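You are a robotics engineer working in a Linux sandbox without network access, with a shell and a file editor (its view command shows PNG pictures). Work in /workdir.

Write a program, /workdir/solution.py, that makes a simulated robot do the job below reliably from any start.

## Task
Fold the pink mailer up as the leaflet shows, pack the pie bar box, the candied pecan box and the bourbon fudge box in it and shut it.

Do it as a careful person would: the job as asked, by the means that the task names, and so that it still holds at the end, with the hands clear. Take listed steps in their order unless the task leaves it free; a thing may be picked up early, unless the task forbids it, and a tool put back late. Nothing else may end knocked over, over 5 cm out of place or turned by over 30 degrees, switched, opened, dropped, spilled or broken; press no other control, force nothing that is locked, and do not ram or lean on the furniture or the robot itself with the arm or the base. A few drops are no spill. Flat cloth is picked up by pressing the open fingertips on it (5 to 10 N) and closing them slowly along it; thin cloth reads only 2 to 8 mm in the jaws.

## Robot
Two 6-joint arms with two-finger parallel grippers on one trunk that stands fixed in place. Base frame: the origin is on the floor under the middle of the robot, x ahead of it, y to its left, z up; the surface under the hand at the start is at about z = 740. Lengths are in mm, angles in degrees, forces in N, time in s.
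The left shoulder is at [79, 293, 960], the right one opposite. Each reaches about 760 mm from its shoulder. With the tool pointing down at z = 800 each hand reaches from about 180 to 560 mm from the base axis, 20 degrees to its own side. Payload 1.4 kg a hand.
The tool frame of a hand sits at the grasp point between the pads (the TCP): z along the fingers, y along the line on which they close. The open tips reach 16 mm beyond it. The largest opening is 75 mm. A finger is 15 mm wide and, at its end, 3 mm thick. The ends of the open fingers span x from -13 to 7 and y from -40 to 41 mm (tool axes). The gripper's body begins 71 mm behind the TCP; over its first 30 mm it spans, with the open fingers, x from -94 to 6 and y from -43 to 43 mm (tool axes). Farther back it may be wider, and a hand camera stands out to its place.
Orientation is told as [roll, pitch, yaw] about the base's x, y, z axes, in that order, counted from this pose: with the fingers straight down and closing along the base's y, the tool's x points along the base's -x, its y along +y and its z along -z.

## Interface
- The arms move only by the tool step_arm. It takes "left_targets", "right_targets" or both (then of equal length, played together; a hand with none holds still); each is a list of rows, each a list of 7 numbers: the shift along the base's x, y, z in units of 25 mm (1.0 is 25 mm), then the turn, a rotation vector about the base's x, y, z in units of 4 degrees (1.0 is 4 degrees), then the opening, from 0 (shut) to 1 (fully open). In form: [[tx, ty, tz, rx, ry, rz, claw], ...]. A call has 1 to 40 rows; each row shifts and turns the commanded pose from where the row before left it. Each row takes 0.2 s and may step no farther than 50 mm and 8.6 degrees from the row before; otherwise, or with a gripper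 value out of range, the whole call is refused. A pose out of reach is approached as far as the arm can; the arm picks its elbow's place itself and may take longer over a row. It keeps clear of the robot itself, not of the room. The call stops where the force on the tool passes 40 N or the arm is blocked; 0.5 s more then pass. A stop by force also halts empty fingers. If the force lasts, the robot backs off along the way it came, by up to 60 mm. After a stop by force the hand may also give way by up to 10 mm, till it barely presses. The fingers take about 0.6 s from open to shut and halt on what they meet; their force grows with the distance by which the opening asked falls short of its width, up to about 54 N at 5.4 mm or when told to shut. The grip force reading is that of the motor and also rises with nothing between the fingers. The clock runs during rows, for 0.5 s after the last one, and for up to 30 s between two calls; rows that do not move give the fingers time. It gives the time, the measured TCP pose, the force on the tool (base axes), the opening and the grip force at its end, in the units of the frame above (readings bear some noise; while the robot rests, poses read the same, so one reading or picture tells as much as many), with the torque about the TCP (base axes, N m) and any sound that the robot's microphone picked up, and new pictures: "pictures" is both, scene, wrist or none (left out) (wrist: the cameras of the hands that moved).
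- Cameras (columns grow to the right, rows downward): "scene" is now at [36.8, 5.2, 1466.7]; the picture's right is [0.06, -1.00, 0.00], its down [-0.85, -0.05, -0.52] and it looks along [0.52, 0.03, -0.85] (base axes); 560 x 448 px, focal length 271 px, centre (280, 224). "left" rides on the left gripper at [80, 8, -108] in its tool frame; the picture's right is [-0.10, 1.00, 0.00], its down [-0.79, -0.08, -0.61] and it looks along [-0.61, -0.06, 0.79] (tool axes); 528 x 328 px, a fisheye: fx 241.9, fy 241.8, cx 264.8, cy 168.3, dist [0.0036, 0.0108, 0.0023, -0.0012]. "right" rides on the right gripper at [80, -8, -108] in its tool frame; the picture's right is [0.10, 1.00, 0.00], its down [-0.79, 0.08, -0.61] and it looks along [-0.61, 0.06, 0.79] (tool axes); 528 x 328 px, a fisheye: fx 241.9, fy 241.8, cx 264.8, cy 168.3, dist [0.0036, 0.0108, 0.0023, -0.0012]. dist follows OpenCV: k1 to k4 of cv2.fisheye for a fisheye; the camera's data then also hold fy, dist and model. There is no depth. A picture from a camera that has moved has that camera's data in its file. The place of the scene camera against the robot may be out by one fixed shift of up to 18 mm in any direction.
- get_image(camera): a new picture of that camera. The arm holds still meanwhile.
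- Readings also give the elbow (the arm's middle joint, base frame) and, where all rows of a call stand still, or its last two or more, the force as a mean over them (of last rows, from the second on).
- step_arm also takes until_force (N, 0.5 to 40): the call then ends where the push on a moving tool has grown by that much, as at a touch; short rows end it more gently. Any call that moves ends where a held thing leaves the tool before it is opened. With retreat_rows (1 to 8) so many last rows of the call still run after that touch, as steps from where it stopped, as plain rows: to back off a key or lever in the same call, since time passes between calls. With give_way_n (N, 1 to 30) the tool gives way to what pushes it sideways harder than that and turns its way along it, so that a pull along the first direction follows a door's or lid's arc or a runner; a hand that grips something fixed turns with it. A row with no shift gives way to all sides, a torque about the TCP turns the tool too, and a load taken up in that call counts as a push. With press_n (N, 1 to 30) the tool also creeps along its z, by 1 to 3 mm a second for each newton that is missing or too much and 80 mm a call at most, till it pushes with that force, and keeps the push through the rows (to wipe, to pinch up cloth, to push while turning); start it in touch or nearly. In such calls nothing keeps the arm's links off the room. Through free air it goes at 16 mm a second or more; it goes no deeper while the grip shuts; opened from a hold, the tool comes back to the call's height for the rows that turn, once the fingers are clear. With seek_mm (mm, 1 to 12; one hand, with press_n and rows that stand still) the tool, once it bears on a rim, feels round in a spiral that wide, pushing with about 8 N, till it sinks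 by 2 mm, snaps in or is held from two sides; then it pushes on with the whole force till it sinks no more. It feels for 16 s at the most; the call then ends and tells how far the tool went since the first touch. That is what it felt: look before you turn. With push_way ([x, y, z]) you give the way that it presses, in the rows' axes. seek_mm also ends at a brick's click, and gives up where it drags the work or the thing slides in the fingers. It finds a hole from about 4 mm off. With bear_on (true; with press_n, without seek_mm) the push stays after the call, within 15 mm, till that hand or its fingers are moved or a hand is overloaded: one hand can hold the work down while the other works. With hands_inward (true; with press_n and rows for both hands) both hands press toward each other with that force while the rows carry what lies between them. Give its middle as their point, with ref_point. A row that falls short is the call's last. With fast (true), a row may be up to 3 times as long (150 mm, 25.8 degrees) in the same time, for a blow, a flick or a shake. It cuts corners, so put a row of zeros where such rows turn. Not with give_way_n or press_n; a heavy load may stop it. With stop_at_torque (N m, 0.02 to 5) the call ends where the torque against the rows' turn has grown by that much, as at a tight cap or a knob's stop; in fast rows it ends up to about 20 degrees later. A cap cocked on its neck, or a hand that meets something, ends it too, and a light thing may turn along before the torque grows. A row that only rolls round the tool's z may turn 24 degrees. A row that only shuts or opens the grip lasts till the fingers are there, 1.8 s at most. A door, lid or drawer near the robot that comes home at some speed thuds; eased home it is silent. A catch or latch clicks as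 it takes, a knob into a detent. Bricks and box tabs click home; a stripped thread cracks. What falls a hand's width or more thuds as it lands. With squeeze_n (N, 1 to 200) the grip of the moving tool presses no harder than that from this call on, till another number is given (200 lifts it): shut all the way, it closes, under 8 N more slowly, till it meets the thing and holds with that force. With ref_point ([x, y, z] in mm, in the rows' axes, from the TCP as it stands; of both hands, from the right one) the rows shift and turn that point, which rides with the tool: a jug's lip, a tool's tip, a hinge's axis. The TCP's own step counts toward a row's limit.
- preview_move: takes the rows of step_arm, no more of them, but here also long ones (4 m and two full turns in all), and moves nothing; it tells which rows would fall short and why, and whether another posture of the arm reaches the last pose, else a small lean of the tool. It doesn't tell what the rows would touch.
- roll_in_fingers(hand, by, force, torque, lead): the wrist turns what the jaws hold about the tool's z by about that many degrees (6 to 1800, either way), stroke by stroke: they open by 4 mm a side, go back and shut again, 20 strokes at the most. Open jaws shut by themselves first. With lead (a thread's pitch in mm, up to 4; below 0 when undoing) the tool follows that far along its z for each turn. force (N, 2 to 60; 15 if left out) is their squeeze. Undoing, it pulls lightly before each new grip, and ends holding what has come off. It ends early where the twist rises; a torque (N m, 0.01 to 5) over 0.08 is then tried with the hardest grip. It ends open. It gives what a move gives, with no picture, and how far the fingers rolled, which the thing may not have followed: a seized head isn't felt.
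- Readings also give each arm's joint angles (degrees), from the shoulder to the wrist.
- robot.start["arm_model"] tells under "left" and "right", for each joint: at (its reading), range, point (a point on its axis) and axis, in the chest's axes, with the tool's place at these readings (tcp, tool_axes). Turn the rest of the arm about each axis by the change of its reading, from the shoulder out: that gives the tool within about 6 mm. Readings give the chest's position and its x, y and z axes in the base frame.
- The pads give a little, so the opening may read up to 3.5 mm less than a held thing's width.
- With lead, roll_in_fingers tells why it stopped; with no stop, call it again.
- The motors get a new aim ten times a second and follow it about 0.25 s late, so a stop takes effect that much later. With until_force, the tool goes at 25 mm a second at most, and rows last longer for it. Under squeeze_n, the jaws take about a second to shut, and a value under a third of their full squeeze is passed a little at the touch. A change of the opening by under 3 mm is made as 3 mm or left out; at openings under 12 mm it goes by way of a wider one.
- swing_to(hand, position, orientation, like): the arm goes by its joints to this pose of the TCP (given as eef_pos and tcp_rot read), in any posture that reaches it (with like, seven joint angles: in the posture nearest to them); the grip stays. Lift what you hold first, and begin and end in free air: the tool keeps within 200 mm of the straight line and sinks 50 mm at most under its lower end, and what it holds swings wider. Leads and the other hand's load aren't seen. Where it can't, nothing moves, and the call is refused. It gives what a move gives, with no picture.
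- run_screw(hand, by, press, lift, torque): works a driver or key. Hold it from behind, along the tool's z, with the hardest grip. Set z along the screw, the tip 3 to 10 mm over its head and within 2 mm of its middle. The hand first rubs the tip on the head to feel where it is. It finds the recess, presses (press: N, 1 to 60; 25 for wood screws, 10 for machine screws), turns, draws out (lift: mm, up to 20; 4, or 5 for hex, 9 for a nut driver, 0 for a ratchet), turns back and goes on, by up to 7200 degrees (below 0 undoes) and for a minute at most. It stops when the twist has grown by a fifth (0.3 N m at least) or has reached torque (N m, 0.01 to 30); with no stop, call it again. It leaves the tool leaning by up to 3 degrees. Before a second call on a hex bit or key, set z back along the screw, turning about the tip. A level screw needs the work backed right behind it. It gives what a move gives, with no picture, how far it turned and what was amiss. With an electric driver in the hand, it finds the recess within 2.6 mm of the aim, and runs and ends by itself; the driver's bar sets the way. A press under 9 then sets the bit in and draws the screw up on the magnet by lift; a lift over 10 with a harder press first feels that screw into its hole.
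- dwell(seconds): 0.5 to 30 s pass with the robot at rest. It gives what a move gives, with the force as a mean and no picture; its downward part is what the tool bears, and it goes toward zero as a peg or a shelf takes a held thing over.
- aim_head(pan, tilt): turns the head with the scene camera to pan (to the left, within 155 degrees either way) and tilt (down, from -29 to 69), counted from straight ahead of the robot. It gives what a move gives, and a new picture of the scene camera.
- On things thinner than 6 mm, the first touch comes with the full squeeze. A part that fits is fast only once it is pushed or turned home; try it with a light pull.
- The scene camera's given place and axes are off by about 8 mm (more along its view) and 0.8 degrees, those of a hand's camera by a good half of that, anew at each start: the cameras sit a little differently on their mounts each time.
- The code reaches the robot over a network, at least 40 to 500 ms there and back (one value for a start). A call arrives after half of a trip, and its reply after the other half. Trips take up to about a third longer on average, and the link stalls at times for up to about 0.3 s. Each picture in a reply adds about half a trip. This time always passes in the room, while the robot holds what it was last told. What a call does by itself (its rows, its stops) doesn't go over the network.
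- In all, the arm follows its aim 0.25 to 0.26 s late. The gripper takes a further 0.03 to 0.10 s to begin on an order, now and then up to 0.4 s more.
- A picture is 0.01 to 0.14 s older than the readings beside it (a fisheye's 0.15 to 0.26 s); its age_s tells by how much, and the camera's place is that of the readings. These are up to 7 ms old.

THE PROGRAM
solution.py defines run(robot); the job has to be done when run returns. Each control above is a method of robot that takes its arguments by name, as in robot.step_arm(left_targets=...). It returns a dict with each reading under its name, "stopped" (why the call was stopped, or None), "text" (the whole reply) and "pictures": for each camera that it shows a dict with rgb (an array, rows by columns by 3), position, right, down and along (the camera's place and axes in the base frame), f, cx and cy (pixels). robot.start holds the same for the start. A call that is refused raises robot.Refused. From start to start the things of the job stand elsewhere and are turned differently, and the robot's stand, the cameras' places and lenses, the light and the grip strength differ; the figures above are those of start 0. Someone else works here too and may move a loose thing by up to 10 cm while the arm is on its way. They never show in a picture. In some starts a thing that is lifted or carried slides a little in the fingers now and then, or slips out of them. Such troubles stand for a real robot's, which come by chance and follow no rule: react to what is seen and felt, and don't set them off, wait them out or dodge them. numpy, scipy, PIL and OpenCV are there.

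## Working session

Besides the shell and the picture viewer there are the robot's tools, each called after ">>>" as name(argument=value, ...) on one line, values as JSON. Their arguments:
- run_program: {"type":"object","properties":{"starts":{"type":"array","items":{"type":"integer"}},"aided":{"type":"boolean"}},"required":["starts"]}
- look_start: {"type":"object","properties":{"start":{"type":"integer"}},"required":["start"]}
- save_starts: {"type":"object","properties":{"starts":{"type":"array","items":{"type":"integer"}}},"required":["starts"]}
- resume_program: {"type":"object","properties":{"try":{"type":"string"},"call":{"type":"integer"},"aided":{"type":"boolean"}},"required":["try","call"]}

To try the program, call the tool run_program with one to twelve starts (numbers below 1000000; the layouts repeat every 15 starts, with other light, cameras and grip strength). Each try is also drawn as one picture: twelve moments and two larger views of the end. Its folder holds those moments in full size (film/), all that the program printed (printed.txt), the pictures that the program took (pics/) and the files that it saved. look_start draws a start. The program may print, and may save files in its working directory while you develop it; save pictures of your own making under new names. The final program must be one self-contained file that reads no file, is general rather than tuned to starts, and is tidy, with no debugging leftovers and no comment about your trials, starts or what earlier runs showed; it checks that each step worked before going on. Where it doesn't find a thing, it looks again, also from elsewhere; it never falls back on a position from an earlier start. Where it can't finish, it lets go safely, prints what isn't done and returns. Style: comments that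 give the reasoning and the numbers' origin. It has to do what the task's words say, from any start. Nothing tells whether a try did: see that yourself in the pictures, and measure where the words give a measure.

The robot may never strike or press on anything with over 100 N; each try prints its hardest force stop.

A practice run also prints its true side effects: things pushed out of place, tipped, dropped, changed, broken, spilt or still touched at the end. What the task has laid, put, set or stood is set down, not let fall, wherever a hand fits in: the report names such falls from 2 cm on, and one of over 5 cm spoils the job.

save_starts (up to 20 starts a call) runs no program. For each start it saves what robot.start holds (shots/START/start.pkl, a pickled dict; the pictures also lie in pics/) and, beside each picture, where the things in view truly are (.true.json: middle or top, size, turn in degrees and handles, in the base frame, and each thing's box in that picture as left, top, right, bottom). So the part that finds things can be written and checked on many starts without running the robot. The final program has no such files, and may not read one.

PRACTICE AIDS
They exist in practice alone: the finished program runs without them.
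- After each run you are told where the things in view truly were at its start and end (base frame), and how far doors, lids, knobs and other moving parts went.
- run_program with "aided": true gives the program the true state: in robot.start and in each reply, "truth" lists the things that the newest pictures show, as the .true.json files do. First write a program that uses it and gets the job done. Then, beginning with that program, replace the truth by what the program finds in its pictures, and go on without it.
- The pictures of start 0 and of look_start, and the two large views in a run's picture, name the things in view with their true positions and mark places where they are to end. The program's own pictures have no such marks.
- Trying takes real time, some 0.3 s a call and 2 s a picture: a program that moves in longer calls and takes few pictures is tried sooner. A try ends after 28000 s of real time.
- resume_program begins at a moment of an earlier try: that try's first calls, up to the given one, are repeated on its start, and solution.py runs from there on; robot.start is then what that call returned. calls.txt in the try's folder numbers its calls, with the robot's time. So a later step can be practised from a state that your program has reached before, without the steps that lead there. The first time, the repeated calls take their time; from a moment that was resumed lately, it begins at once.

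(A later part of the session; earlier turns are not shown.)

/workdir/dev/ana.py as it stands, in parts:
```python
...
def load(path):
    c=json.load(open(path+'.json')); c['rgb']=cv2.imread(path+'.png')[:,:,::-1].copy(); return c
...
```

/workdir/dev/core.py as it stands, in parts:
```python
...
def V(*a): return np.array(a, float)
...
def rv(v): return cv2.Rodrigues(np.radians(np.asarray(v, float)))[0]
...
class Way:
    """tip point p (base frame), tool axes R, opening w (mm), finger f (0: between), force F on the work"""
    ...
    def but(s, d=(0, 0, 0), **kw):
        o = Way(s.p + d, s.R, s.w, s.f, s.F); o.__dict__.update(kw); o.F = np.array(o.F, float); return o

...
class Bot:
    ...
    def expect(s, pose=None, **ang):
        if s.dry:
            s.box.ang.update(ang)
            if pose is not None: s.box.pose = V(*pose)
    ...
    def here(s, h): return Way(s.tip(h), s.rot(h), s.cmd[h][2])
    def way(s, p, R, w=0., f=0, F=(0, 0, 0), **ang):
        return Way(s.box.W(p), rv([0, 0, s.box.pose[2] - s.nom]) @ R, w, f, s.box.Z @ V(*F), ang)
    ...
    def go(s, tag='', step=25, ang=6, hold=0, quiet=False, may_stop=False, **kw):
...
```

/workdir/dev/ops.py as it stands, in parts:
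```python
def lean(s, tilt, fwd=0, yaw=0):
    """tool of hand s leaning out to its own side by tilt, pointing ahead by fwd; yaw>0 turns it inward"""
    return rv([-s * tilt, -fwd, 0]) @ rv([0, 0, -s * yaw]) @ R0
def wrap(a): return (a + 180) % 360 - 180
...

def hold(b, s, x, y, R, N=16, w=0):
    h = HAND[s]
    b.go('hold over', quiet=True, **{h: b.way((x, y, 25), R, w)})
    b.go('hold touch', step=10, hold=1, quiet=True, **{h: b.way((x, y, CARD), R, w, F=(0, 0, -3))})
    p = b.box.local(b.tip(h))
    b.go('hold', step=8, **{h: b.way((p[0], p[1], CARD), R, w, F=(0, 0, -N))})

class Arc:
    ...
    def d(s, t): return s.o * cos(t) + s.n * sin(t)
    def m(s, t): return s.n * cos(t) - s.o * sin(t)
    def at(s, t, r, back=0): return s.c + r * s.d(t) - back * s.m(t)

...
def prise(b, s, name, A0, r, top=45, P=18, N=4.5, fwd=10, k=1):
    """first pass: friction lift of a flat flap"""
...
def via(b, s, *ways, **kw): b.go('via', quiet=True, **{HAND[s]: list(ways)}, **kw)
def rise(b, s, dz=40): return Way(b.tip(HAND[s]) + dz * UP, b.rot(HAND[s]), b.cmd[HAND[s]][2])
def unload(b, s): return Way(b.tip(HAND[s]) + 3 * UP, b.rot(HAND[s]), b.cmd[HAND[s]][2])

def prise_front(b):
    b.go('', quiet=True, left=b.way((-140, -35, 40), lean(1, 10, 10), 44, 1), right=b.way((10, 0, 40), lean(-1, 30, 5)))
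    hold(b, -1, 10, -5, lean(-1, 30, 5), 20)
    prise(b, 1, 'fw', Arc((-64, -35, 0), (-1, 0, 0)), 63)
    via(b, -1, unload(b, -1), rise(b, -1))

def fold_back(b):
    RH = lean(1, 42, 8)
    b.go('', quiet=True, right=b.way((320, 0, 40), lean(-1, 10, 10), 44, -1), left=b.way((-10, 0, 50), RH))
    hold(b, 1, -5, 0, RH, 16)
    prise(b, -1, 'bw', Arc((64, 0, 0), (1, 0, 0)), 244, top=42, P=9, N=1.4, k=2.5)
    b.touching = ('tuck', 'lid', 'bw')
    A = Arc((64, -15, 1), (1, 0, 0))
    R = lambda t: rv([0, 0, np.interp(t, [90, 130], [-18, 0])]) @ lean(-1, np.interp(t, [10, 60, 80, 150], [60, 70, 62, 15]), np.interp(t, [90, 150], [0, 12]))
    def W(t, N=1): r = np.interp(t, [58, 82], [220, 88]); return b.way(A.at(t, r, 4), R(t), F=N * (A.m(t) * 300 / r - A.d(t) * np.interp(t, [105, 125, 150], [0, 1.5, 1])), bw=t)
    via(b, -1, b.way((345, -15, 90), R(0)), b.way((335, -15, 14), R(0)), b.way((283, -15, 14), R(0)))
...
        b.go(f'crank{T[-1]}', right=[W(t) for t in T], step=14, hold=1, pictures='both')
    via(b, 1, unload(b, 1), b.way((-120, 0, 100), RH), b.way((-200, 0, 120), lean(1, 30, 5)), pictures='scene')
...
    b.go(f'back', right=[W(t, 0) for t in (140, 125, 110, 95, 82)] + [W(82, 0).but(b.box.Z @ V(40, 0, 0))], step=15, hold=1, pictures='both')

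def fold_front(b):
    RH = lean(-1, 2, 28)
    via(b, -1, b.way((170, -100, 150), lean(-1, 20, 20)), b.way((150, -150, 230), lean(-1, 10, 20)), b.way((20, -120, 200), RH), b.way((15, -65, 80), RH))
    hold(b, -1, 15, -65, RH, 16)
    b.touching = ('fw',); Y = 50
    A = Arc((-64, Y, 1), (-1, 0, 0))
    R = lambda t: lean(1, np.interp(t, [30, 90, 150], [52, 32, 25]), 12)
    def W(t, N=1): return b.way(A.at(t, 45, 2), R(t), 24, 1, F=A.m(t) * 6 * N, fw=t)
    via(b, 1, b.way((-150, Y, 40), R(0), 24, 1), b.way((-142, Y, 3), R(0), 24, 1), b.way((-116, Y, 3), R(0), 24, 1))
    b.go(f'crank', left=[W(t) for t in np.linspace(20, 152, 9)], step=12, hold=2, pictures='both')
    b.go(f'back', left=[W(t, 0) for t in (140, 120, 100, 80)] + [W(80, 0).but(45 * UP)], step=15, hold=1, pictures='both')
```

>>> run_program(starts=[10], aided=true)

```text
start 10: the program ran to its end; ended at 38 s after 17 calls; force stops 1, the hardest at 40 N; side effects: pie box is still touched; picture: runs/026_start10/film.png
truly, at the start (base frame, mm): pink mailer middle [403.0, 2.0, 741.0], turned -95.0 degrees; pie bar box middle [452.0, 451.0, 750.0], turned -39.0 degrees; pink mailer inside top [407.0, 2.0, 743.0], turned -95.0 degrees; candied pecan box middle [526.0, 282.0, 750.0], turned -170.0 degrees; bourbon fudge box middle [488.0, -385.0, 750.0], turned -78.0 degrees; pink mailer left front ear middle [320.0, 139.0, 741.0], turned to -0.0 degrees (shut 90.0, open 0.0); pink mailer left inner wall middle [421.0, 206.0, 741.0], turned to 0.0 degrees (shut 90.0, open 0.0); pink mailer left wall top middle [418.0, 171.0, 741.0], turned to 0.0 degrees (shut 90.0, open 0.0); pink mailer left outer wall middle [415.0, 137.0, 741.0], turned to 0.0 degrees (shut 90.0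, open 0.0); pink mailer right front ear middle [297.0, -117.0, 741.0], turned to -0.0 degrees (shut 90.0, open 0.0); pink mailer front wall middle [308.0, 11.0, 741.0], turned to 0.0 degrees (shut 90.0, open 0.0); pink mailer left back ear middle [508.0, 122.0, 741.0], turned to 0.0 degrees (shut 90.0, open 0.0); pink mailer right outer wall middle [390.0, -132.0, 741.0], turned to 0.0 degrees (shut 90.0, open 0.0); pink mailer right wall top middle [387.0, -167.0, 741.0], turned to 0.0 degrees (shut 90.0, open 0.0); pink mailer right inner wall middle [384.0, -201.0, 741.0], turned to 0.0 degrees (shut 90.0, open 0.0); pink mailer back wall middle [498.0, -7.0, 741.0], turned to -0.0 degrees (shut 90.0, open 0.0)
truly, at the end (base frame, mm): pink mailer middle [394.0, 20.0, 741.0], turned -177.0 degrees; pie bar box middle [452.0, 451.0, 750.0], turned -39.0 degrees; pink mailer inside top [394.0, 16.0, 743.0], turned -177.0 degrees; candied pecan box middle [526.0, 282.0, 750.0], turned -170.0 degrees; bourbon fudge box middle [488.0, -385.0, 750.0], turned -78.0 degrees; pink mailer front wall middle [390.0, 115.0, 742.0], turned to 0.2 degrees (shut 90.0, open 0.0); pink mailer back wall middle [399.0, -76.0, 742.0], turned to 0.0 degrees (shut 90.0, open 0.0); pink mailer right front ear middle [261.0, 108.0, 742.0], turned to 0.1 degrees (shut 90.0, open 0.0); pink mailer right outer wall middle [259.0, 13.0, 742.0], turned to 0.1 degrees (shut 90.0, open 0.0); pink mailer right back ear middle [270.0, -81.0, 742.0], turned to 0.2 degrees (shut 90.0, open 0.0); pink mailer left outer wall middle [529.0, 26.0, 742.0], turned to 0.5 degrees (shut 90.0, open 0.0); pink mailer left back ear middle [527.0, -68.0, 742.0], turned to 0.3 degrees (shut 90.0, open 0.0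); pink mailer left front ear middle [518.0, 120.0, 742.0], turned to 0.4 degrees (shut 90.0, open 0.0); pink mailer right wall top middle [225.0, 11.0, 742.0], turned to -0.0 degrees (shut 90.0, open 0.0); pink mailer lid middle [403.0, -170.0, 742.0], turned to -0.0 degrees (shut 90.0, open 0.0); pink mailer left wall top middle [564.0, 28.0, 742.0], turned to 0.0 degrees (shut 90.0, open 0.0)
truly, parts that move: pink mailer left front ear turns from 90 (shut) to 0 (open) degrees: -0 at the start, -0.1 to 0.4 on the way, 0.4 at the end; pink mailer left inner wall turns from 90 (shut) to 0 (open) degrees: 0 at the start, 0 to 0.2 on the way, 0.2 at the end; pink mailer left wall top turns from 90 (shut) to 0 (open) degrees: 0 at the start, -0.1 to 0 on the way, 0 at the end; pink mailer left outer wall turns from 90 (shut) to 0 (open) degrees: 0 at the start, 0 to 0.5 on the way, 0.5 at the end; pink mailer right front ear turns from 90 (shut) to 0 (open) degrees: -0 at the start, -0 to 0.1 on the way, 0.1 at the end; pink mailer front wall turns from 90 (shut) to 0 (open) degrees: 0 at the start, 0 to 0.2 on the way, 0.2 at the end; pink mailer left back ear turns from 90 (shut) to 0 (open) degrees: 0 at the start, 0 to 0.3 on the way, 0.3 at the end; pink mailer right outer wall turns from 90 (shut) to 0 (open) degrees: 0 at the start, 0 to 0.1 on the way, 0.1 at the end
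1 aside l[-98,271,141]F[-0,1,2] r[-50,-288,140]F[-0,1,0] M403,2,-5 
5 up l[30,205,36]F[-0,-1,-2] r[61,-140,35]F[-0,-1,-2] M378,15,-48 
9 up l[-81,144,37]F[0,-1,-2] r[269,-79,38]F[2,0,-1] M394,24,-88 
13 hold r[18,-11,2]F[1,-1,22] M394,24,-88 
15 edge touch l[-118,-34,4]F[-2,3,13] M394,24,-88 
16 edge push l[-96,-32,6]F[-4,15,12] M394,24,-88 
   z0 3.1 off -8.7 dz -0.7
17 prise l[-105,-32,6]F[2,-0,2] M394,20,-87  stopped in row 6 (right hand): the force on the tool passed its limit at 40 N (the readings are from after the stop); the commande
HALT prise
```

```bash
cd /workdir && python3 - <<'E'
import pickle
L=pickle.load(open('runs/026_start10/log.pkl','rb'))
for r in L[-5:]:
    print(r['n'],r['tag'],r['left_ft_force'],r['right_ft_force'],r['left_eef_pos'],r['right_eef_pos'],r['right_tcp_rot'])
print(L[-1]['text'][:900])
E
cat dev/e10.py dev/e11.py; cat runs/022_start10/printed.txt | head -30
```

```text
13 hold [2.2, -1.2, -1.0] [0.6, -0.6, 21.7] [352.0, 145.4, 798.9] [383.6, -1.9, 756.2] [29.6, -4.0, 0.7]
14 edge over [0.1, 1.1, 2.0] [1.6, -0.8, 21.8] [355.4, 141.3, 775.8] [383.6, -1.8, 756.2] [29.6, -4.0, 0.7]
15 edge touch [-2.4, 2.6, 13.2] [2.1, -1.0, 20.2] [353.4, 142.9, 760.1] [383.8, -1.7, 756.3] [29.7, -4.1, 0.7]
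16 edge push [-4.2, 15.0, 11.5] [2.1, -0.9, 21.6] [356.2, 121.2, 761.8] [383.9, -1.8, 756.4] [29.7, -4.1, 0.6]
17 prise [2.1, -0.3, 2.0] [-0.6, -0.3, 3.9] [353.9, 125.3, 761.4] [385.6, 0.8, 761.6] [31.2, -3.9, 0.3]
time_s: 37.6
left_eef_pos: [353.9, 125.3, 761.4]
left_tcp_rot: [-8.0, -9.8, 12.8]
left_ft_force: [2.1, -0.3, 2.0]
left_ft_torque: [0.2, 0.07, -0.01]
left_width: 44.1
left_gripper_force: 0.2
left_joint angles: [26.1, 29.8, 0.0, 121.3, 16.2, 89.9, 38.2]
left_elbow: [196.0, 232.9, 1188.9]
right_eef_pos: [385.6, 0.8, 761.6]
right_tcp_rot: [31.2, -3.9, 0.3]
right_ft_force: [-0.6, -0.3, 3.9]
right_ft_torque: [0.05, 0.02, 0.01]
right_width: 0.0
right_gripper_force: 0.2
right_joint angles: [30.8, 45.3, 0.0, 100.8, 13.8, 65.3, 33.8]
right_elbow: [237.9, -194.0, 1145.9]
left joints allow a turn about the tool's z of: [160.0, -80.0]
chest position: [0.0, -0.2, 960.0]
chest axes: [[1.0, 0.0, 0.0001], [0.0, 1.0, 0.0], [-0.0001, 0.0, 1.0]]
head pan, tilt: [3.6, 60.3]
stops so far: 1, the hardest at 40 N
stopped in row 6 (right hand): the force on the tool passed its limit at 40 N (the readings are fro
def job(b):
    b.nom = -90; s = 1; h = 'left'; b.touching = ('fw',)
    b.go('', left=b.way((-140, 0, 60), lean(1, 12, 8)), right=b.way((25, 0, 60), lean(-1, 30, 5)), quiet=True)
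    hold(b, -1, 5, 10, lean(-1, 30, 5), 20)
    for yaw, tilt, P in ((13, 10, 10), (0, 10, 10), (13, 10, 18)):
        R = rv([0, 0, yaw * s]) @ lean(s, tilt, 10); r = 63
        A = catch(b, s, Arc((-64, -35, 0), (-1, 0, 0)), r, R, P)
        W = lambda t: b.way(A.at(t, r), R, 44, s, F=-A.d(t) * P + A.m(t) * min(3.5, t / 3))
        for t in (0, 3, 6, 10, 15, 22):
            b.go(f'lift{t}', step=6, pictures='wrist', **{h: W(t)})
        if b.box.ang['fw'] > 10: return
        b.go('off', step=10, quiet=True, **{h: b.way(A.at(0, 80) + 20 * UP, R, 44, s)})
def job(b):
    b.nom = -90; b.touching = ('Lfe',)
    b.go('', left=[b.here('left').but(45 * UP), b.way((-110, -40, 110), lean(1, 20)), b.way((-110, 115, 90), lean(1, 5, 15))], right=b.way((40, 10, 30), lean(-1, 30, 5)), quiet=True)
    hold(b, -1, 30, -20, lean(-1, 35, 15), 16)
    A = Arc((-64, 100, 35), (0, 1, 0), (1, 0, 0))
    R = lambda t: lean(1, np.interp(t, [60, 150], [5, -5]), 15)
    def W(t, N=2, k=9): return b.way(A.at(t, 42, k), R(t), F=A.m(t) * N, Lfe=t)
    b.go('', left=[W(-62, 0).but(45 * UP, ang={}), W(-62, 0).but(ang={})], quiet=True)
    t0 = -45
    for top in (20, 90, 130, 170):
        b.go(f'ear{top}', left=[W(t) for t in np.linspace(t0, top, 7)[1:]], step=15, hold=1, pictures='both')
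        t0 = .55 * top - 55
        b.go(f'back', left=[W(t, 0) for t in np.linspace(top, t0, 5)[1:]], step=20, hold=1)
5 edge touch l[-119,-34,5]F[-0,2,3] M390,31,-78 
6 edge push l[-97,-30,7]F[-6,17,9] M390,31,-78 
   z0 2.3 off -7.9 dz 0.7
7 prise l[-94,-29,22]F[-4,17,-3] M390,31,-78 fw=13
8 prise l[-89,-29,37]F[-5,16,0] M390,31,-78 fw=28
9 prise l[-80,-30,50]F[-4,15,5] M390,31,-78 fw=43
10 prise off l[-95,-29,74]F[3,-2,-0] M390,31,-78 fw=19
14 round l[-106,-37,15]F[-1,1,3] M389,33,-78 fw=19
15 crank100 l[-51,-32,51]F[-3,7,1] M389,33,-77,t2 bw=2 fw=85
16 back l[-93,-36,34]F[1,-1,1] M389,34,-77 fw=41
17 crank130 l[-20,-36,45]F[-2,4,5] M389,34,-77 fw=129
18 back l[-85,-34,44]F[-1,-1,2] M389,34,-77 fw=65
19 crank155 l[-11,-36,33]F[-2,7,17] M389,34,-77 Lfe=-19 Rfe=-19 fw=144
20 back l[-77,-34,49]F[0,-0,2] M389,34,-77 Lfe=-7 Rfe=-7 fw=74
21 crank179 l[-6,-37,18]F[-2,7,29] M389,34,-77 Lfe=-77 Rfe=-77 fw=161
22 press l[-8,-39,14]F[-2,5,33] M389,34,-77 Lfe=-79 Rfe=-79 fw=162
23 back l[-67,-35,51]F[2,-2,-1] M389,34,-77 Lfe=-42 Rfe=-42 fw=87
24 crank179 l[-3,-36,19]F[-0,6,28] M389,34,-77 Lfe=-79 Rfe=-79 fw=162
25 press l[-5,-38,15]F[-0,6,34] M389,34,-77 Lfe=-79 Rfe=-79 fw=162
26 back l[-66,-36,53]F[2,-1,-2] M389,34,-77 Lfe=-44 Rfe=-44 fw=89
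27 wait l[-66,-36,53]F[2,-1,-1] M389,34,-77 Lfe=-44 Rfe=-44 fw=89
```

View /workdir/runs/026_start10/film.png

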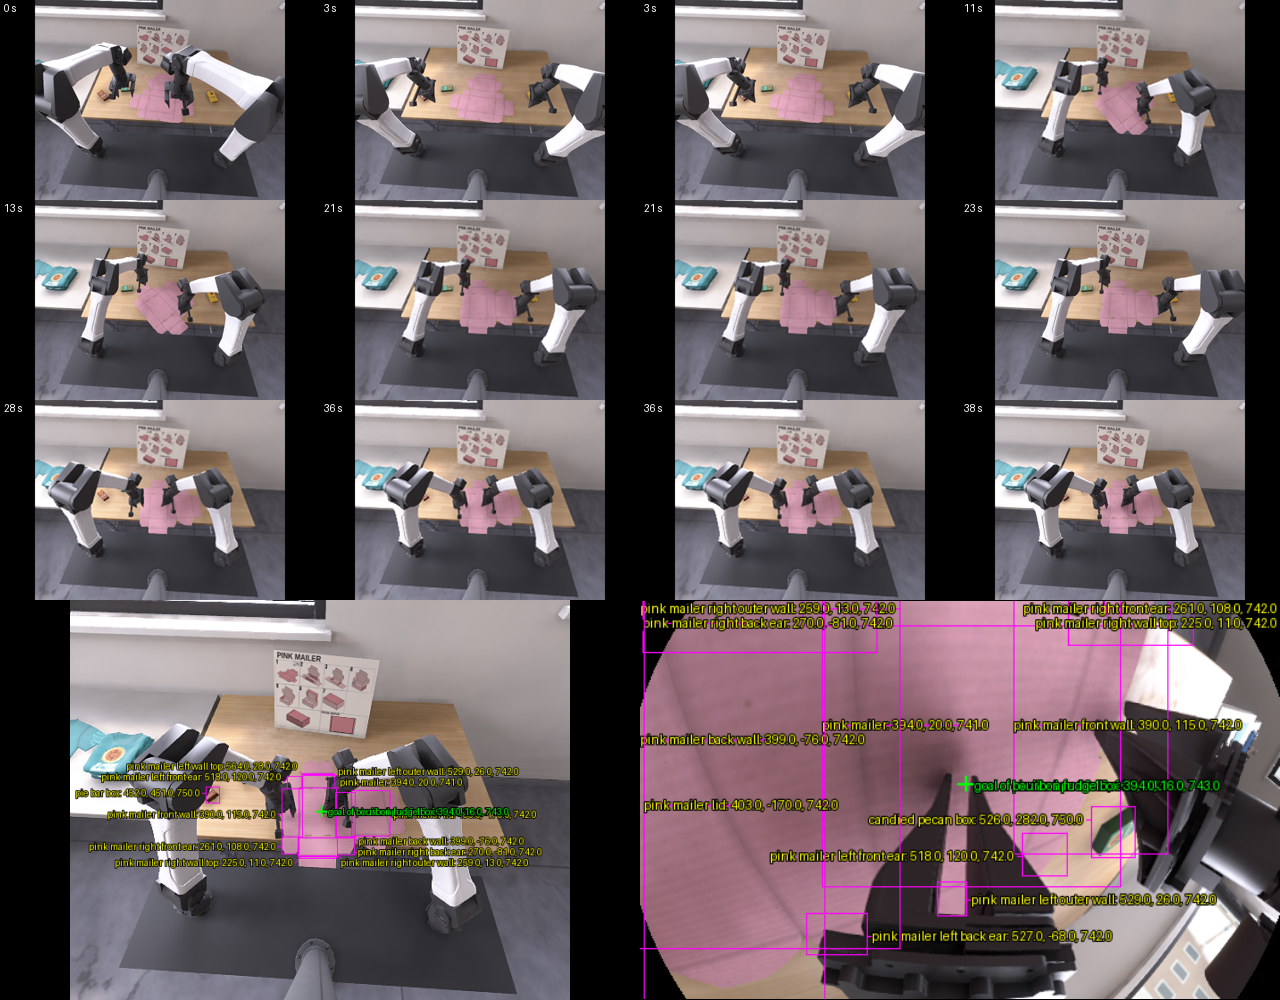

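```bash
cd /workdir && python3 - <<'E'
s=open('dev/ops.py').read()
a=s.index('def prise_front'); c=s.index('def fold_front')
s=s[:a]+'''def fold_back(b):
    RH = lean(1, 42, 8)
    b.go('', quiet=True, right=b.way((320, 0, 40), lean(-1, 10, 10), 44, -1), left=b.way((-10, 0, 50), RH))
    hold(b, 1, 0, 0, RH, 16)
    prise(b, -1, 'bw', Arc((64, 0, 0), (1, 0, 0)), 244, top=32, P=9, N=1.4, k=2.5)
    b.touching = ('tuck', 'lid', 'bw')
    A = Arc((64, -15, 1), (1, 0, 0))
    R = lambda t: rv([0, 0, np.interp(t, [90, 130], [-18, 0])]) @ lean(-1, np.interp(t, [10, 60, 80, 150], [60, 70, 62, 15]), np.interp(t, [90, 150], [0, 12]))
    def W(t, N=1): r = np.interp(t, [58, 82], [220, 88]); return b.way(A.at(t, r, 4), R(t), F=N * (A.m(t) * 300 / r - A.d(t) * np.interp(t, [105, 125, 150], [0, 1.5, 1])), bw=t)
    via(b, -1, b.way((345, -15, 90), R(0)), b.way((335, -15, 12), R(0)), b.way((280, -15, 12), R(0)))
    via(b, 1, unload(b, 1), rise(b, 1, 25))
    hold(b, 1, -86, -10, RH, 14)
    A2 = Arc((-64, -15, 1), (1, 0, 0)); b.blind = 1
    b.go('rock', right=[b.way(A2.at(t, 342), R(t), F=A2.m(t)) for t in (10, 20, 30, 40)], step=20, hold=1, pictures='both')
    b.go('rock back', right=[b.way(A2.at(t, 342), R(t)) for t in (30, 20, 10, 2)], step=30, pictures='both')
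    via(b, 1, unload(b, 1), rise(b, 1, 35), pictures='scene'); b.blind = 0; b.expect(fw=15)
    hold(b, 1, 0, 0, RH, 16)
    for T in ((12, 24, 36, 47, 58), (64, 70, 76, 82), (92, 102, 112, 122)):
        b.go(f'crank{T[-1]}', right=[W(t) for t in T], step=14, hold=1, pictures='both')
    via(b, 1, unload(b, 1), b.way((-120, 0, 100), RH), b.way((-200, 0, 120), lean(1, 30, 5)), pictures='scene')
    b.go(f'crank', right=[W(t) for t in (132, 142, 152)], step=10, hold=2, pictures='both')
    b.go(f'back', right=[W(t, 0) for t in (140, 125, 110, 95, 82)] + [W(82, 0).but(b.box.Z @ V(40, 0, 0))], step=15, hold=1, pictures='both')

'''+s[c:]
open('dev/ops.py','w').write(s)
E
cat > dev/e13.py <<'E'
def job(b):
    b.nom = -90
    fold_back(b); fold_front(b)
E
./mk e13 10 26 9
```

```text
  ! 17 prise r tip-tuck 0@3 /11
  ! 18 prise r tip-tuck 0@6 /8
  ! 19 prise r tip-tuck 0@0 /1
  ! 29 hold over r finger-tuck 2@0 /4
  ! 30 hold touch r finger-tuck 2@0 /4
  ! 31 hold r finger-tuck 2@0 /1
  ! 32 crank58 r finger-tuck 0@7 /18
  ! 34 crank122 l wrist-tuck 2@7 /9
  ! 35 via l wrist-tuck 1@0 /12
  ! 38 via r PLATE 14@23 /24
  ! 39 hold over r PLATE 10@2 /3
  ! 40 hold touch r PLATE 10@0 /4
  ! 41 hold r PLATE 18@0 /1
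  ! 42 via r PLATE 18@0 /9
  ! 43 crank l finger-fw 0@2; r PLATE 18@0 /20
  ! 44 back r PLATE 18@0 /11
time 79
```

```bash
cd /workdir && python3 - <<'E'
s=open('dev/ops.py').read()
s=s.replace('''b.expect(fw=15)
    hold(b, 1, 0, 0, RH, 16)''','''b.expect(fw=15)
    RH = lean(1, 47, 12); hold(b, 1, -12, 0, RH, 16)''').replace("RH = lean(-1, 2, 28)","RH = lean(-1, 2, 24)")
open('dev/ops.py','w').write(s)
E
./mk e13 10 26 9
```

```text
  ! 17 prise r tip-tuck 0@3 /11
  ! 18 prise r tip-tuck 0@6 /8
  ! 19 prise r tip-tuck 0@0 /1
  ! 29 hold over r finger-tuck 2@0 /3
  ! 30 hold touch r finger-tuck 2@0 /4
  ! 31 hold r finger-tuck 2@0 /1
  ! 32 crank58 r finger-tuck 0@7 /18
  ! 39 hold over r PLATE 16@2 /3
  ! 40 hold touch r PLATE 16@0 /4
  ! 41 hold r PLATE 17@0 /1
  ! 42 via r PLATE 17@0 /9
  ! 43 crank l finger-fw 0@2; r PLATE 17@0 /20
  ! 44 back r PLATE 17@0 /11
time 79
```

>>> resume_program(try="026_start10", call=9, aided=true)

```text
start 10: the program ran to its end; ended at 99 s after 35 calls; force stops 0; side effects: pie box is still touched; picture: runs/027_start10/film.png
truly, at the start (base frame, mm): pink mailer middle [403.0, 2.0, 741.0], turned -95.0 degrees; pie bar box middle [452.0, 451.0, 750.0], turned -39.0 degrees; pink mailer inside top [407.0, 2.0, 743.0], turned -95.0 degrees; candied pecan box middle [526.0, 282.0, 750.0], turned -170.0 degrees; bourbon fudge box middle [488.0, -385.0, 750.0], turned -78.0 degrees; pink mailer left front ear middle [320.0, 139.0, 741.0], turned to -0.0 degrees (shut 90.0, open 0.0); pink mailer left inner wall middle [421.0, 206.0, 741.0], turned to 0.0 degrees (shut 90.0, open 0.0); pink mailer left wall top middle [418.0, 171.0, 741.0], turned to 0.0 degrees (shut 90.0, open 0.0); pink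 mailer left outer wall middle [415.0, 137.0, 741.0], turned to 0.0 degrees (shut 90.0, open 0.0); pink mailer right front ear middle [297.0, -117.0, 741.0], turned to -0.0 degrees (shut 90.0, open 0.0); pink mailer front wall middle [308.0, 11.0, 741.0], turned to 0.0 degrees (shut 90.0, open 0.0); pink mailer left back ear middle [508.0, 122.0, 741.0], turned to 0.0 degrees (shut 90.0, open 0.0); pink mailer right outer wall middle [390.0, -132.0, 741.0], turned to 0.0 degrees (shut 90.0, open 0.0); pink mailer right wall top middle [387.0, -167.0, 741.0], turned to 0.0 degrees (shut 90.0, open 0.0); pink mailer right inner wall middle [384.0, -201.0, 741.0], turned to 0.0 degrees (shut 90.0, open 0.0); pink mailer back wall middle [498.0, -7.0, 741.0], turned to -0.0 degrees (shut 90.0, open 0.0)
truly, at the end (base frame, mm): pink mailer middle [399.0, 16.0, 741.0], turned 177.0 degrees; pie bar box middle [452.0, 451.0, 750.0], turned -39.0 degrees; pink mailer inside top [398.0, 12.0, 743.0], turned 177.0 degrees; candied pecan box middle [526.0, 282.0, 750.0], turned -170.0 degrees; bourbon fudge box middle [488.0, -380.0, 750.0], turned -82.0 degrees; pink mailer right outer wall middle [264.0, 24.0, 742.0], turned to 0.2 degrees (shut 90.0, open 0.0); pink mailer right back ear middle [266.0, -50.0, 770.0], turned to -1.0 degrees (shut 90.0, open 0.0); pink mailer front wall middle [403.0, 94.0, 770.0], turned to 64.4 degrees (shut 90.0, open 0.0); pink mailer back wall middle [394.0, -58.0, 771.0], turned to 70.8 degrees (shut 90.0, open 0.0); pink mailer right wall top middle [229.0, 26.0, 742.0], turned to 0.1 degrees (shut 90.0, open 0.0); pink mailer left front ear middle [531.0, 86.0, 769.0], turned to 0.0 degrees (shut 90.0, open 0.0); pink mailer right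 front ear middle [275.0, 101.0, 769.0], turned to 0.1 degrees (shut 90.0, open 0.0); pink mailer right lid wing middle [278.0, -72.0, 864.0], turned to 0.0 degrees (shut 90.0, open 0.0); pink mailer right inner wall middle [195.0, 28.0, 742.0], turned to -0.0 degrees (shut 90.0, open 0.0); pink mailer lid middle [393.0, -78.0, 863.0], turned to 10.1 degrees (shut 90.0, open 0.0); pink mailer left outer wall middle [533.0, 8.0, 742.0], turned to 0.0 degrees (shut 90.0, open 0.0)
truly, parts that move: pink mailer left front ear turns from 90 (shut) to 0 (open) degrees: -0 at the start, -0.1 to -0 on the way, 0 at the end; pink mailer left inner wall turns from 90 (shut) to 0 (open) degrees: 0 at the start, 0 to 0.2 on the way, 0.2 at the end; pink mailer left wall top turns from 90 (shut) to 0 (open) degrees: 0 at the start, -0.1 to 0 on the way, -0.1 at the end; pink mailer left outer wall turns from 90 (shut) to 0 (open) degrees: 0 at the start, 0 to 0.6 on the way, 0 at the end; pink mailer right front ear turns from 90 (shut) to 0 (open) degrees: -0 at the start, -0 to 0.1 on the way, 0.1 at the end; pink mailer front wall turns from 90 (shut) to 0 (open) degrees: 0 at the start, 0 to 124.4 on the way, 64.4 at the end; pink mailer left back ear turns from 90 (shut) to 0 (open) degrees: 0 at the start, -7.7 to 0.2 on the way, -1 at the end; pink mailer right outer wall turns from 90 (shut) to 0 (open) degrees: 0 at the start, 0 to 0.6 on the way, 0.2 at the end
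13 hold l[-3,-3,1]F[2,3,20] M394,22,-88 
15 edge touch r[298,0,4]F[-1,-1,7] M394,22,-88 
16 edge push r[287,-0,3]F[2,-8,9] M394,22,-88 
   z0 2.0 off 1.3 dz -1.5
17 prise r[276,1,63]F[1,-7,-0] M394,22,-88 bw=7 lid=8 tuck=2
18 prise r[249,1,126]F[-0,-5,-1] M394,22,-88 bw=13 lid=20 tuck=6
19 prise r[244,1,133]F[-1,-5,-0] M394,22,-88 bw=13 lid=23 tuck=6
20 prise off r[271,4,152]F[0,1,-1] M394,22,-88 
25 hold l[-87,-13,1]F[2,2,13] M394,22,-88 bw=2 lid=10
26 rock r[205,-15,218]F[4,-4,-1] M394,28,-88,t25 bw=11 fw=24 lid=17 tuck=2
27 rock back r[271,-16,14]F[-2,1,2] M394,22,-88,t4 fw=4 lid=8
31 hold l[-10,-4,1]F[1,5,19] M394,22,-88 bw=4 fw=5 lid=11
32 crank58 r[183,-16,184]F[2,-3,-2] M394,22,-88 bw=42 fw=5 lid=22 tuck=4
33 crank82 r[78,-18,91]F[-2,-3,1] M394,22,-88 bw=77 fw=5 lid=13
34 crank122 r[18,-16,79]F[-3,-3,3] M394,22,-88 bw=117 fw=5 lid=13
36 crank r[-12,-16,50]F[-2,-4,10] M394,23,-88 Lbe=-8 Rbe=-8 bw=141 fw=5 lid=27
37 back r[120,-16,86]F[-0,1,-2] M394,25,-88 bw=72 fw=5 lid=10
41 hold r[17,-73,4]F[-0,-0,25] M394,25,-88 bw=72 fw=5 lid=10
43 crank l[-28,46,36]F[-2,7,19] M398,16,267 bw=71 fw=124 lid=10
44 back l[-65,48,92]F[-0,0,-2] M399,16,267 bw=71 fw=64 lid=10
```

```bash
cd /workdir && ./m.py 27 26s 32-34s 36-37s 43-44s 43l c=3 crop=130,90,430,330
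```

```text
(no output)
```

View /workdir/tmp/a.png

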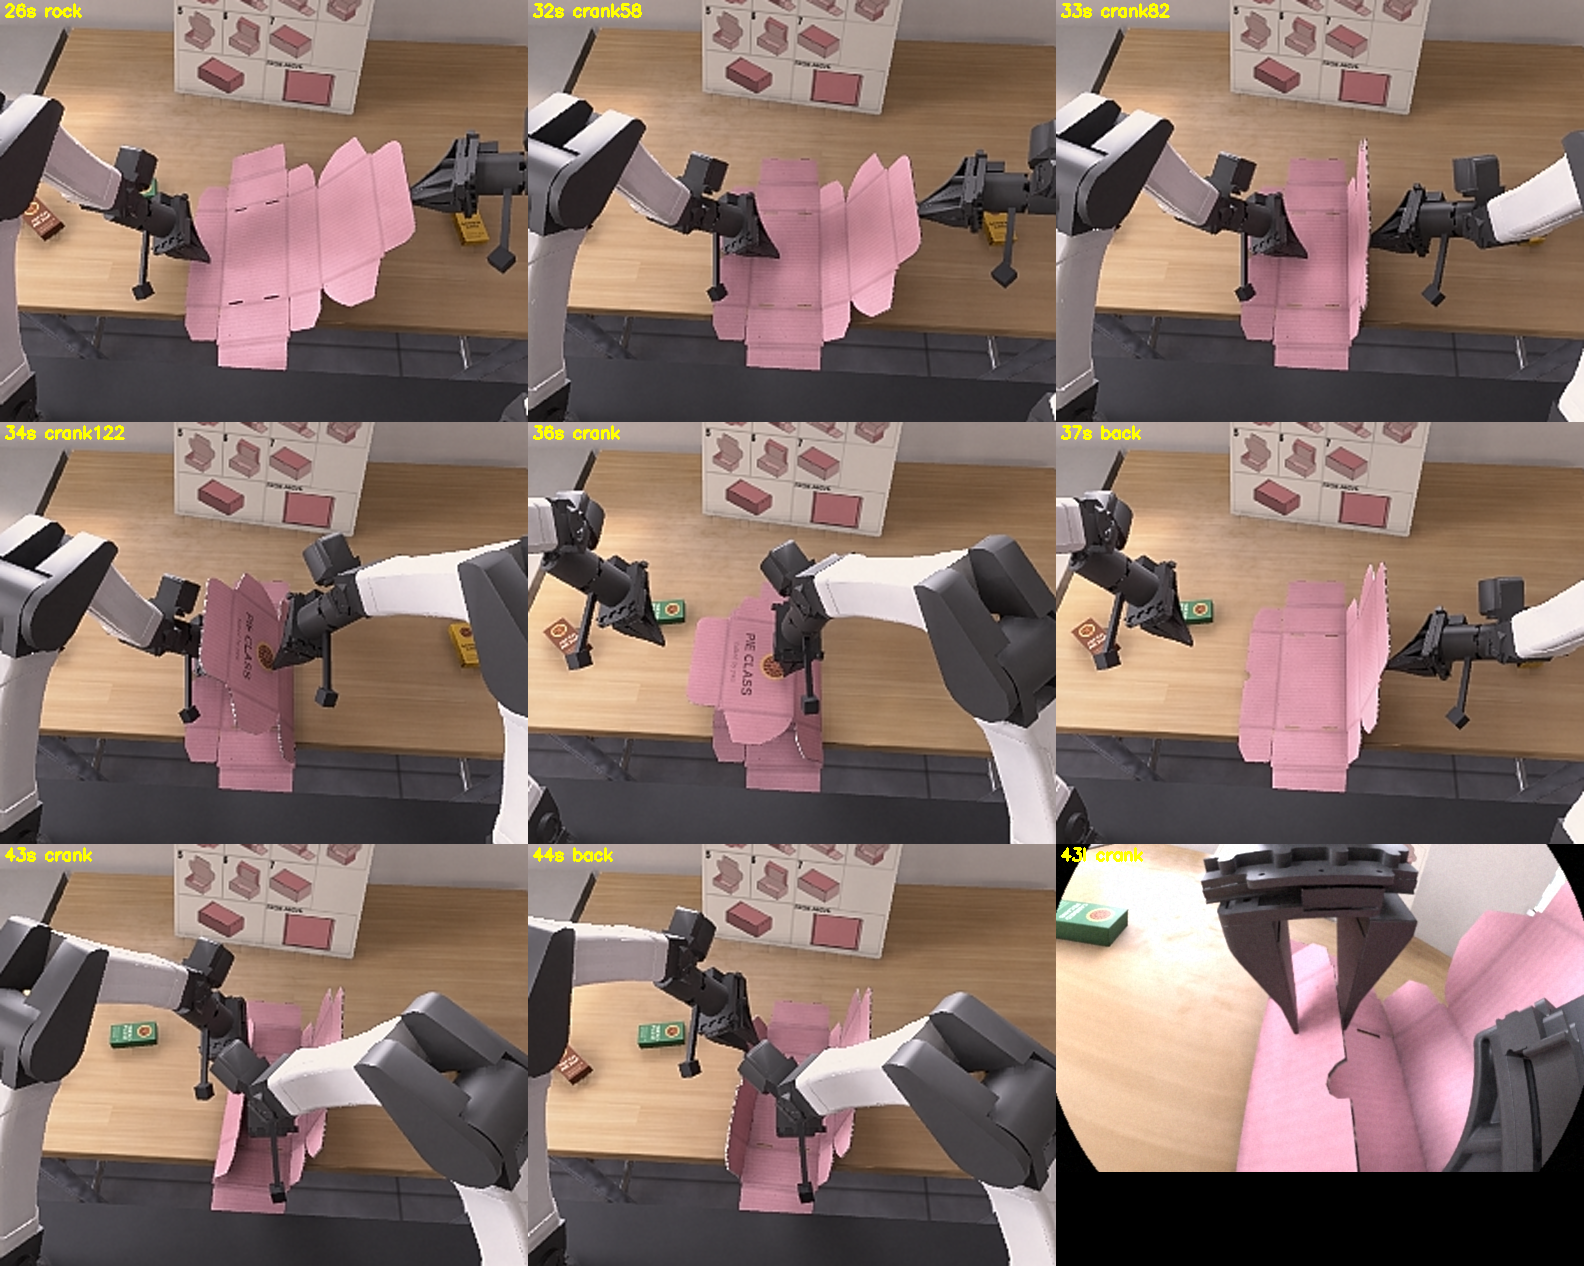

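```bash
cd /workdir
python3 - <<'E'
import pickle,numpy as np
st=pickle.load(open('shots/10/start.pkl','rb'))
for h in ('left','right'): print(st['arm_model'][h]['range'])
E
cat runs/025_start10/printed.txt | head -20; cat runs/024_start10/printed.txt | head -20
```

```text
[[-148.0, 173.0], [-88.0, 118.0], [0.0, 0.0], [2.0, 175.0], [-88.0, 88.0], [2.0, 178.0], [-118.0, 118.0]]
[[-148.0, 173.0], [-88.0, 118.0], [0.0, 0.0], [2.0, 175.0], [-88.0, 88.0], [2.0, 178.0], [-118.0, 118.0]]
37 hold r[34,-23,5]F[0,-1,18] M389,37,-77 Lfe=-44 Rfe=-44 fw=89
39 ear20 l[-51,143,39]F[-3,3,0] M389,37,-77 Lfe=11 Rfe=-44 fw=96
40 back l[-99,124,36]F[3,-2,-1] M389,37,-77 Lfe=-5 Rfe=-44 fw=96
41 ear90 l[-38,130,40]F[5,10,2] M389,37,-77,t1 Lfe=18 Lout=-5 Ltop=4 Rfe=-44 fw=109
42 back l[-78,142,36]F[4,-2,-0] M389,37,-77 Lfe=3 Rfe=-44 fw=96
43 ear130 l[-43,107,42]F[9,5,5] M388,37,-77,t2 Lfe=18 Lout=-7 Ltop=5 Rbe=2 Rfe=-44 Rout=2 fw=114
44 back l[-61,142,36]F[-1,0,-1] M388,37,-77 Lfe=5 Rfe=-44 fw=96
45 ear170 l[-47,106,43]F[11,2,3] M376,37,-75,t1 Lfe=16 Lout=-5 Ltop=4 Rfe=-44 Rout=2 fw=112
46 back l[-52,135,37]F[-4,2,0] M376,37,-75 Lfe=16 Rfe=-44 fw=97
3 hold touch r[49,2,11]F[-2,-2,3] M379,48,-78 Lfe=-44 fw=89 stopped in row 4 (right hand): the force on the tool passed its limit at 40 N (the readings are from after the stop); the commande
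HALT hold touch
```

```bash
cd /workdir && python3 - <<'E'
s=open('dev/ops.py').read()
s=s.replace("r = np.interp(t, [58, 82], [220, 88]); return","r = np.interp(t, [58, 82, 112], [220, 88, 50]); return")
s=s.replace("for t in (132, 142, 152)]","for t in (132, 142, 153)]")
s=s.replace("def W(t, N=1): return b.way(A.at(t, 45, 2), R(t), 24, 1, F=A.m(t) * 6 * N, fw=t)","def W(t, N=1): return b.way(A.at(t, 47, 2), R(t), 44, 1, F=A.m(t) * 6 * N, fw=t)").replace("R(0), 24, 1)","R(0), 44, 1)")
s=s.replace("[W(80, 0).but(45 * UP)]","[b.way((-70, Y, 100), R(90), 44, 1, fw=79)]")
s=s.replace("def hold(b, s, x, y, R, N=16, w=0):","def hold(b, s, x, y, R, N=16, w=0, side=(0, 0)):").replace("F=(0, 0, -N))})","F=(*side, -N))})")
s+='''
def turn(b, goal):
    via(b, -1, unload(b, -1), b.way((5, -90, 180), lean(-1, 2, 24)), b.way((100, -170, 290), lean(-1, 15, 20)), Way((330, -330, 980), lean(-1, 15)), pictures='scene')
    t = b.box.ang['fw']; A = Arc((-64, 70, 1), (-1, 0, 0)); R = lean(1, 90 - t - 4, 5); b.touching = ('fw',)
    via(b, 1, b.way(A.at(t, 95), R, 40), b.way(A.at(t, 38), R, 40))
    b.go('pinch', left=b.way(A.at(t, 38), R, 0), hold=2, squeeze_n=25)
    p0 = b.box.pose.copy(); ways = []
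    for k in np.linspace(0, 1, 7)[1:]:
        b.box.pose = p0 + k * V(*(goal[:2] - p0[:2]), wrap(goal[2] - p0[2])); ways.append(b.way(A.at(t, 38) + 2 * UP, R, 0))
    b.blind = 1; b.go('turn', left=ways, step=12, ang=4, hold=1, pictures='scene'); b.blind = 0
    via(b, 1, b.here('left').but(w=40), b.here('left').but(w=40), b.here('left').but(60 * UP, w=40), squeeze_n=200, pictures='scene')
    b.nom = 0

def fold_ears(b, s):
    h = HAND[s]; n = 'LR'[s < 0]; RH = lean(-s, 20, 20)
    b.go('', quiet=True, **{h: [b.way((-110, s * 190, 150), lean(s, 35, 15)), b.way((-110, s * 170, 40), lean(s, 55, 15))], HAND[-s]: [b.way((-15, -s * 70, 130), RH), b.way((-10, -s * 25, 70), RH)]})
    hold(b, -s, -10, -s * 20, RH, 16)
    for e, wall, ear in ((-1, 'fw', n + 'fe'), (1, 'bw', n + 'be')):
        b.touching = (ear,); t0 = b.box.ang[ear]
        A = Arc((e * 68, s * 100, 20), (0, s, 0), (-e, 0, 0))
        def R(t): return rv([0, 0, s * (np.interp(t, [0, 90], [15, 18]) if e < 0 else np.interp(t, [0, 70, 150], [15, 15, 42]))]) @ lean(s, 54)
        def W(t, N=2): return b.way(A.at(t, 44, np.interp(t, [0, 60, 120], [9, 5, 7])), R(t), F=A.m(t) * N, **{ear: t})
        start = b.way(A.at(min(t0, 0) - 35, 44, 9), R(0))
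        via(b, s, *([] if e < 0 else [b.way((20, s * 195, 30), R(0)), b.way((100, s * 195, 25), R(0))]), start)
        for T in ((t0, 20, 40, 60, 80), (100, 120, 140, 158)):
            b.go(ear, step=12, hold=1, pictures='both', **{h: [W(t) for t in T]})
        b.go('back', step=18, pictures='both', **{h: [W(t, 0) for t in (140, 120, 100, 80)] + [b.way((e * 20, s * 150, 30), R(80))]})
    b.go('', quiet=True, pictures='scene', **{h: [b.here(h).but(b.box.Z @ V(0, s * 20, 20)), b.way((0, s * 200, 130), lean(s, 30, 15))]})
'''
open('dev/ops.py','w').write(s)
E
cat > dev/e14.py <<'E'
def job(b):
    b.nom = -90
    b.touching = ('tuck', 'lid', 'bw'); RH = lean(1, 47, 12)
    A = Arc((64, -15, 1), (1, 0, 0))
    R = lambda t: rv([0, 0, np.interp(t, [90, 130], [-18, 0])]) @ lean(-1, np.interp(t, [10, 60, 80, 150], [60, 70, 62, 15]), np.interp(t, [90, 150], [0, 12]))
    def W(t, N=1): r = np.interp(t, [58, 82, 112], [220, 88, 50]); return b.way(A.at(t, r, 4), R(t), F=N * (A.m(t) * 300 / r - A.d(t) * np.interp(t, [105, 125, 150], [0, 1.5, 1])), bw=t)
    for T in ((92, 102, 112, 122),):
        b.go(f'crank{T[-1]}', right=[W(t) for t in T], step=14, hold=1, pictures='both')
    via(b, 1, unload(b, 1), b.way((-120, 0, 100), RH), b.way((-200, 0, 120), lean(1, 30, 5)), pictures='scene')
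    b.go(f'crank', right=[W(t) for t in (132, 142, 153)], step=10, hold=2, pictures='both')
    b.go(f'back', right=[W(t, 0) for t in (140, 125, 110, 95, 82)] + [W(82, 0).but(b.box.Z @ V(40, 0, 0))], step=15, hold=1, pictures='both')
    fold_front(b); turn(b, V(410, 30, -8)); fold_ears(b, 1)
    via(b, -1, unload(b, -1), rise(b, -1, 110)); fold_ears(b, -1)
E
./mk e14 10 27 33
```

```text
  ! 34 crank122 l wrist-tuck 0@7 /9
  ! 35 via l wrist-tuck 1@0 /11
  ! 38 via r body-tuck 0@21; r body-lid 0@23; r body-Rwing 0@22 /24
  ! 39 hold over r PLATE 16@2; r body-lid 0@0; r body-tuck 1@0; r body-Rwing 2@0; r wrist-tuck 7@2 /3
  ! 40 hold touch r PLATE 16@0; r body-lid 3@0; r body-Rwing 6@0; r wrist-tuck 2@0 /4
  ! 41 hold r PLATE 17@0; r body-lid 4@0; r body-Rwing 8@0; r wrist-tuck 2@0 /1
  ! 42 via r PLATE 17@0; r body-lid 4@0; r body-Rwing 8@0; r wrist-tuck 2@0 /9
  ! 43 crank l finger-fw 0@2; r PLATE 17@0; r body-lid 4@0; r body-Rwing 8@0; r wrist-tuck 2@0; ARMS 24@17 /20
  ! 44 back ARMS 29@0; r PLATE 17@0; r body-lid 4@0; r body-Rwing 8@0; r wrist-tuck 2@0 /12
  ! 45 via r PLATE 10@2; r body-lid 2@2; r body-Rwing 5@3; r wrist-tuck 3@0; r body-tuck 0@4 /27
  ! 47 pinch l finger-fw 1@0 /3
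  ! 50  r body-tuck 6@15; r body-lid 7@19; r body-Rwing 6@18 /21
  ! 51 hold over r wrist-tuck 0@1 /2
  ! 52 hold touch r wrist-tuck 0@1 /4
  ! 53 hold r wrist-tuck 1@0 /1
  ! 54 via r wrist-tuck 1@0; l finger-Lfe 0@2 /3
  ! 55 Lfe l finger-Lfe 0@2; r wrist-tuck 1@0 /12
  ! 56 Lfe r wrist-tuck 1@0; l finger-Lfe 1@7 /9
  ! 57 back r wrist-tuck 1@0 /7
  ! 58 via r wrist-tuck 1@0 /10
  ! 59 Lbe r wrist-tuck 1@0; l finger-Lbe 0@3 /12
  ! 60 Lbe r wrist-tuck 1@0; l body-Lfe 2@7; l body-Lwing 1@7 /9
  ! 61 back l body-Lfe 6@0; l body-Lwing 6@0; r wrist-tuck 1@0 /10
  ! 62  r wrist-tuck 1@0 /7
  ! 63 via r wrist-tuck 0@1; r body-lid 5@4; r body-Rwing 5@4; r body-tuck 2@5 /6
  ! 64  l body-tuck 5@7; r lim2 -3@13; r PLATE 0@10; l body-lid 7@12; l body-Lwing 6@11 /14
  ! 65 hold over l wrist-tuck 1@0; r PLATE 0@0 /2
  ! 66 hold touch l wrist-tuck 0@0; r PLATE 0@0; l wrist-lid 2@2 /4
  ! 67 hold l wrist-lid 2@0; l wrist-tuck 1@0; r PLATE 0@0 /1
  ! 68 via r lim2 -2@0; l wrist-lid 2@0; l wrist-tuck 1@0; r PLATE 0@0; r finger-Rfe 0@2 /3
  ! 69 Rfe r lim2 4@0; l wrist-lid 2@0; l wrist-tuck 1@0; r PLATE 0@0; r finger-Rfe 0@2 /12
  ! 70 Rfe l wrist-lid 2@0; l wrist-tuck 1@0; r finger-Rfe 1@7 /9
  ! 71 back l wrist-lid 2@0; l wrist-tuck 1@0 /7
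  ! 72 via l wrist-lid 2@0; l wrist-tuck 1@0 /10
  ! 73 Rbe l wrist-lid 2@0; l wrist-tuck 1@0; r finger-Rbe 0@3 /12
  ! 74 Rbe l wrist-lid 2@0; l wrist-tuck 1@0; r body-Rfe 2@7; r body-Rwing 1@7 /9
  ! 75 back l wrist-lid 2@0; l wrist-tuck 1@0; r body-Rfe 6@0; r body-Rwing 6@0 /10
  ! 76  l wrist-lid 2@0; l wrist-tuck 1@0 /7
time 114
```

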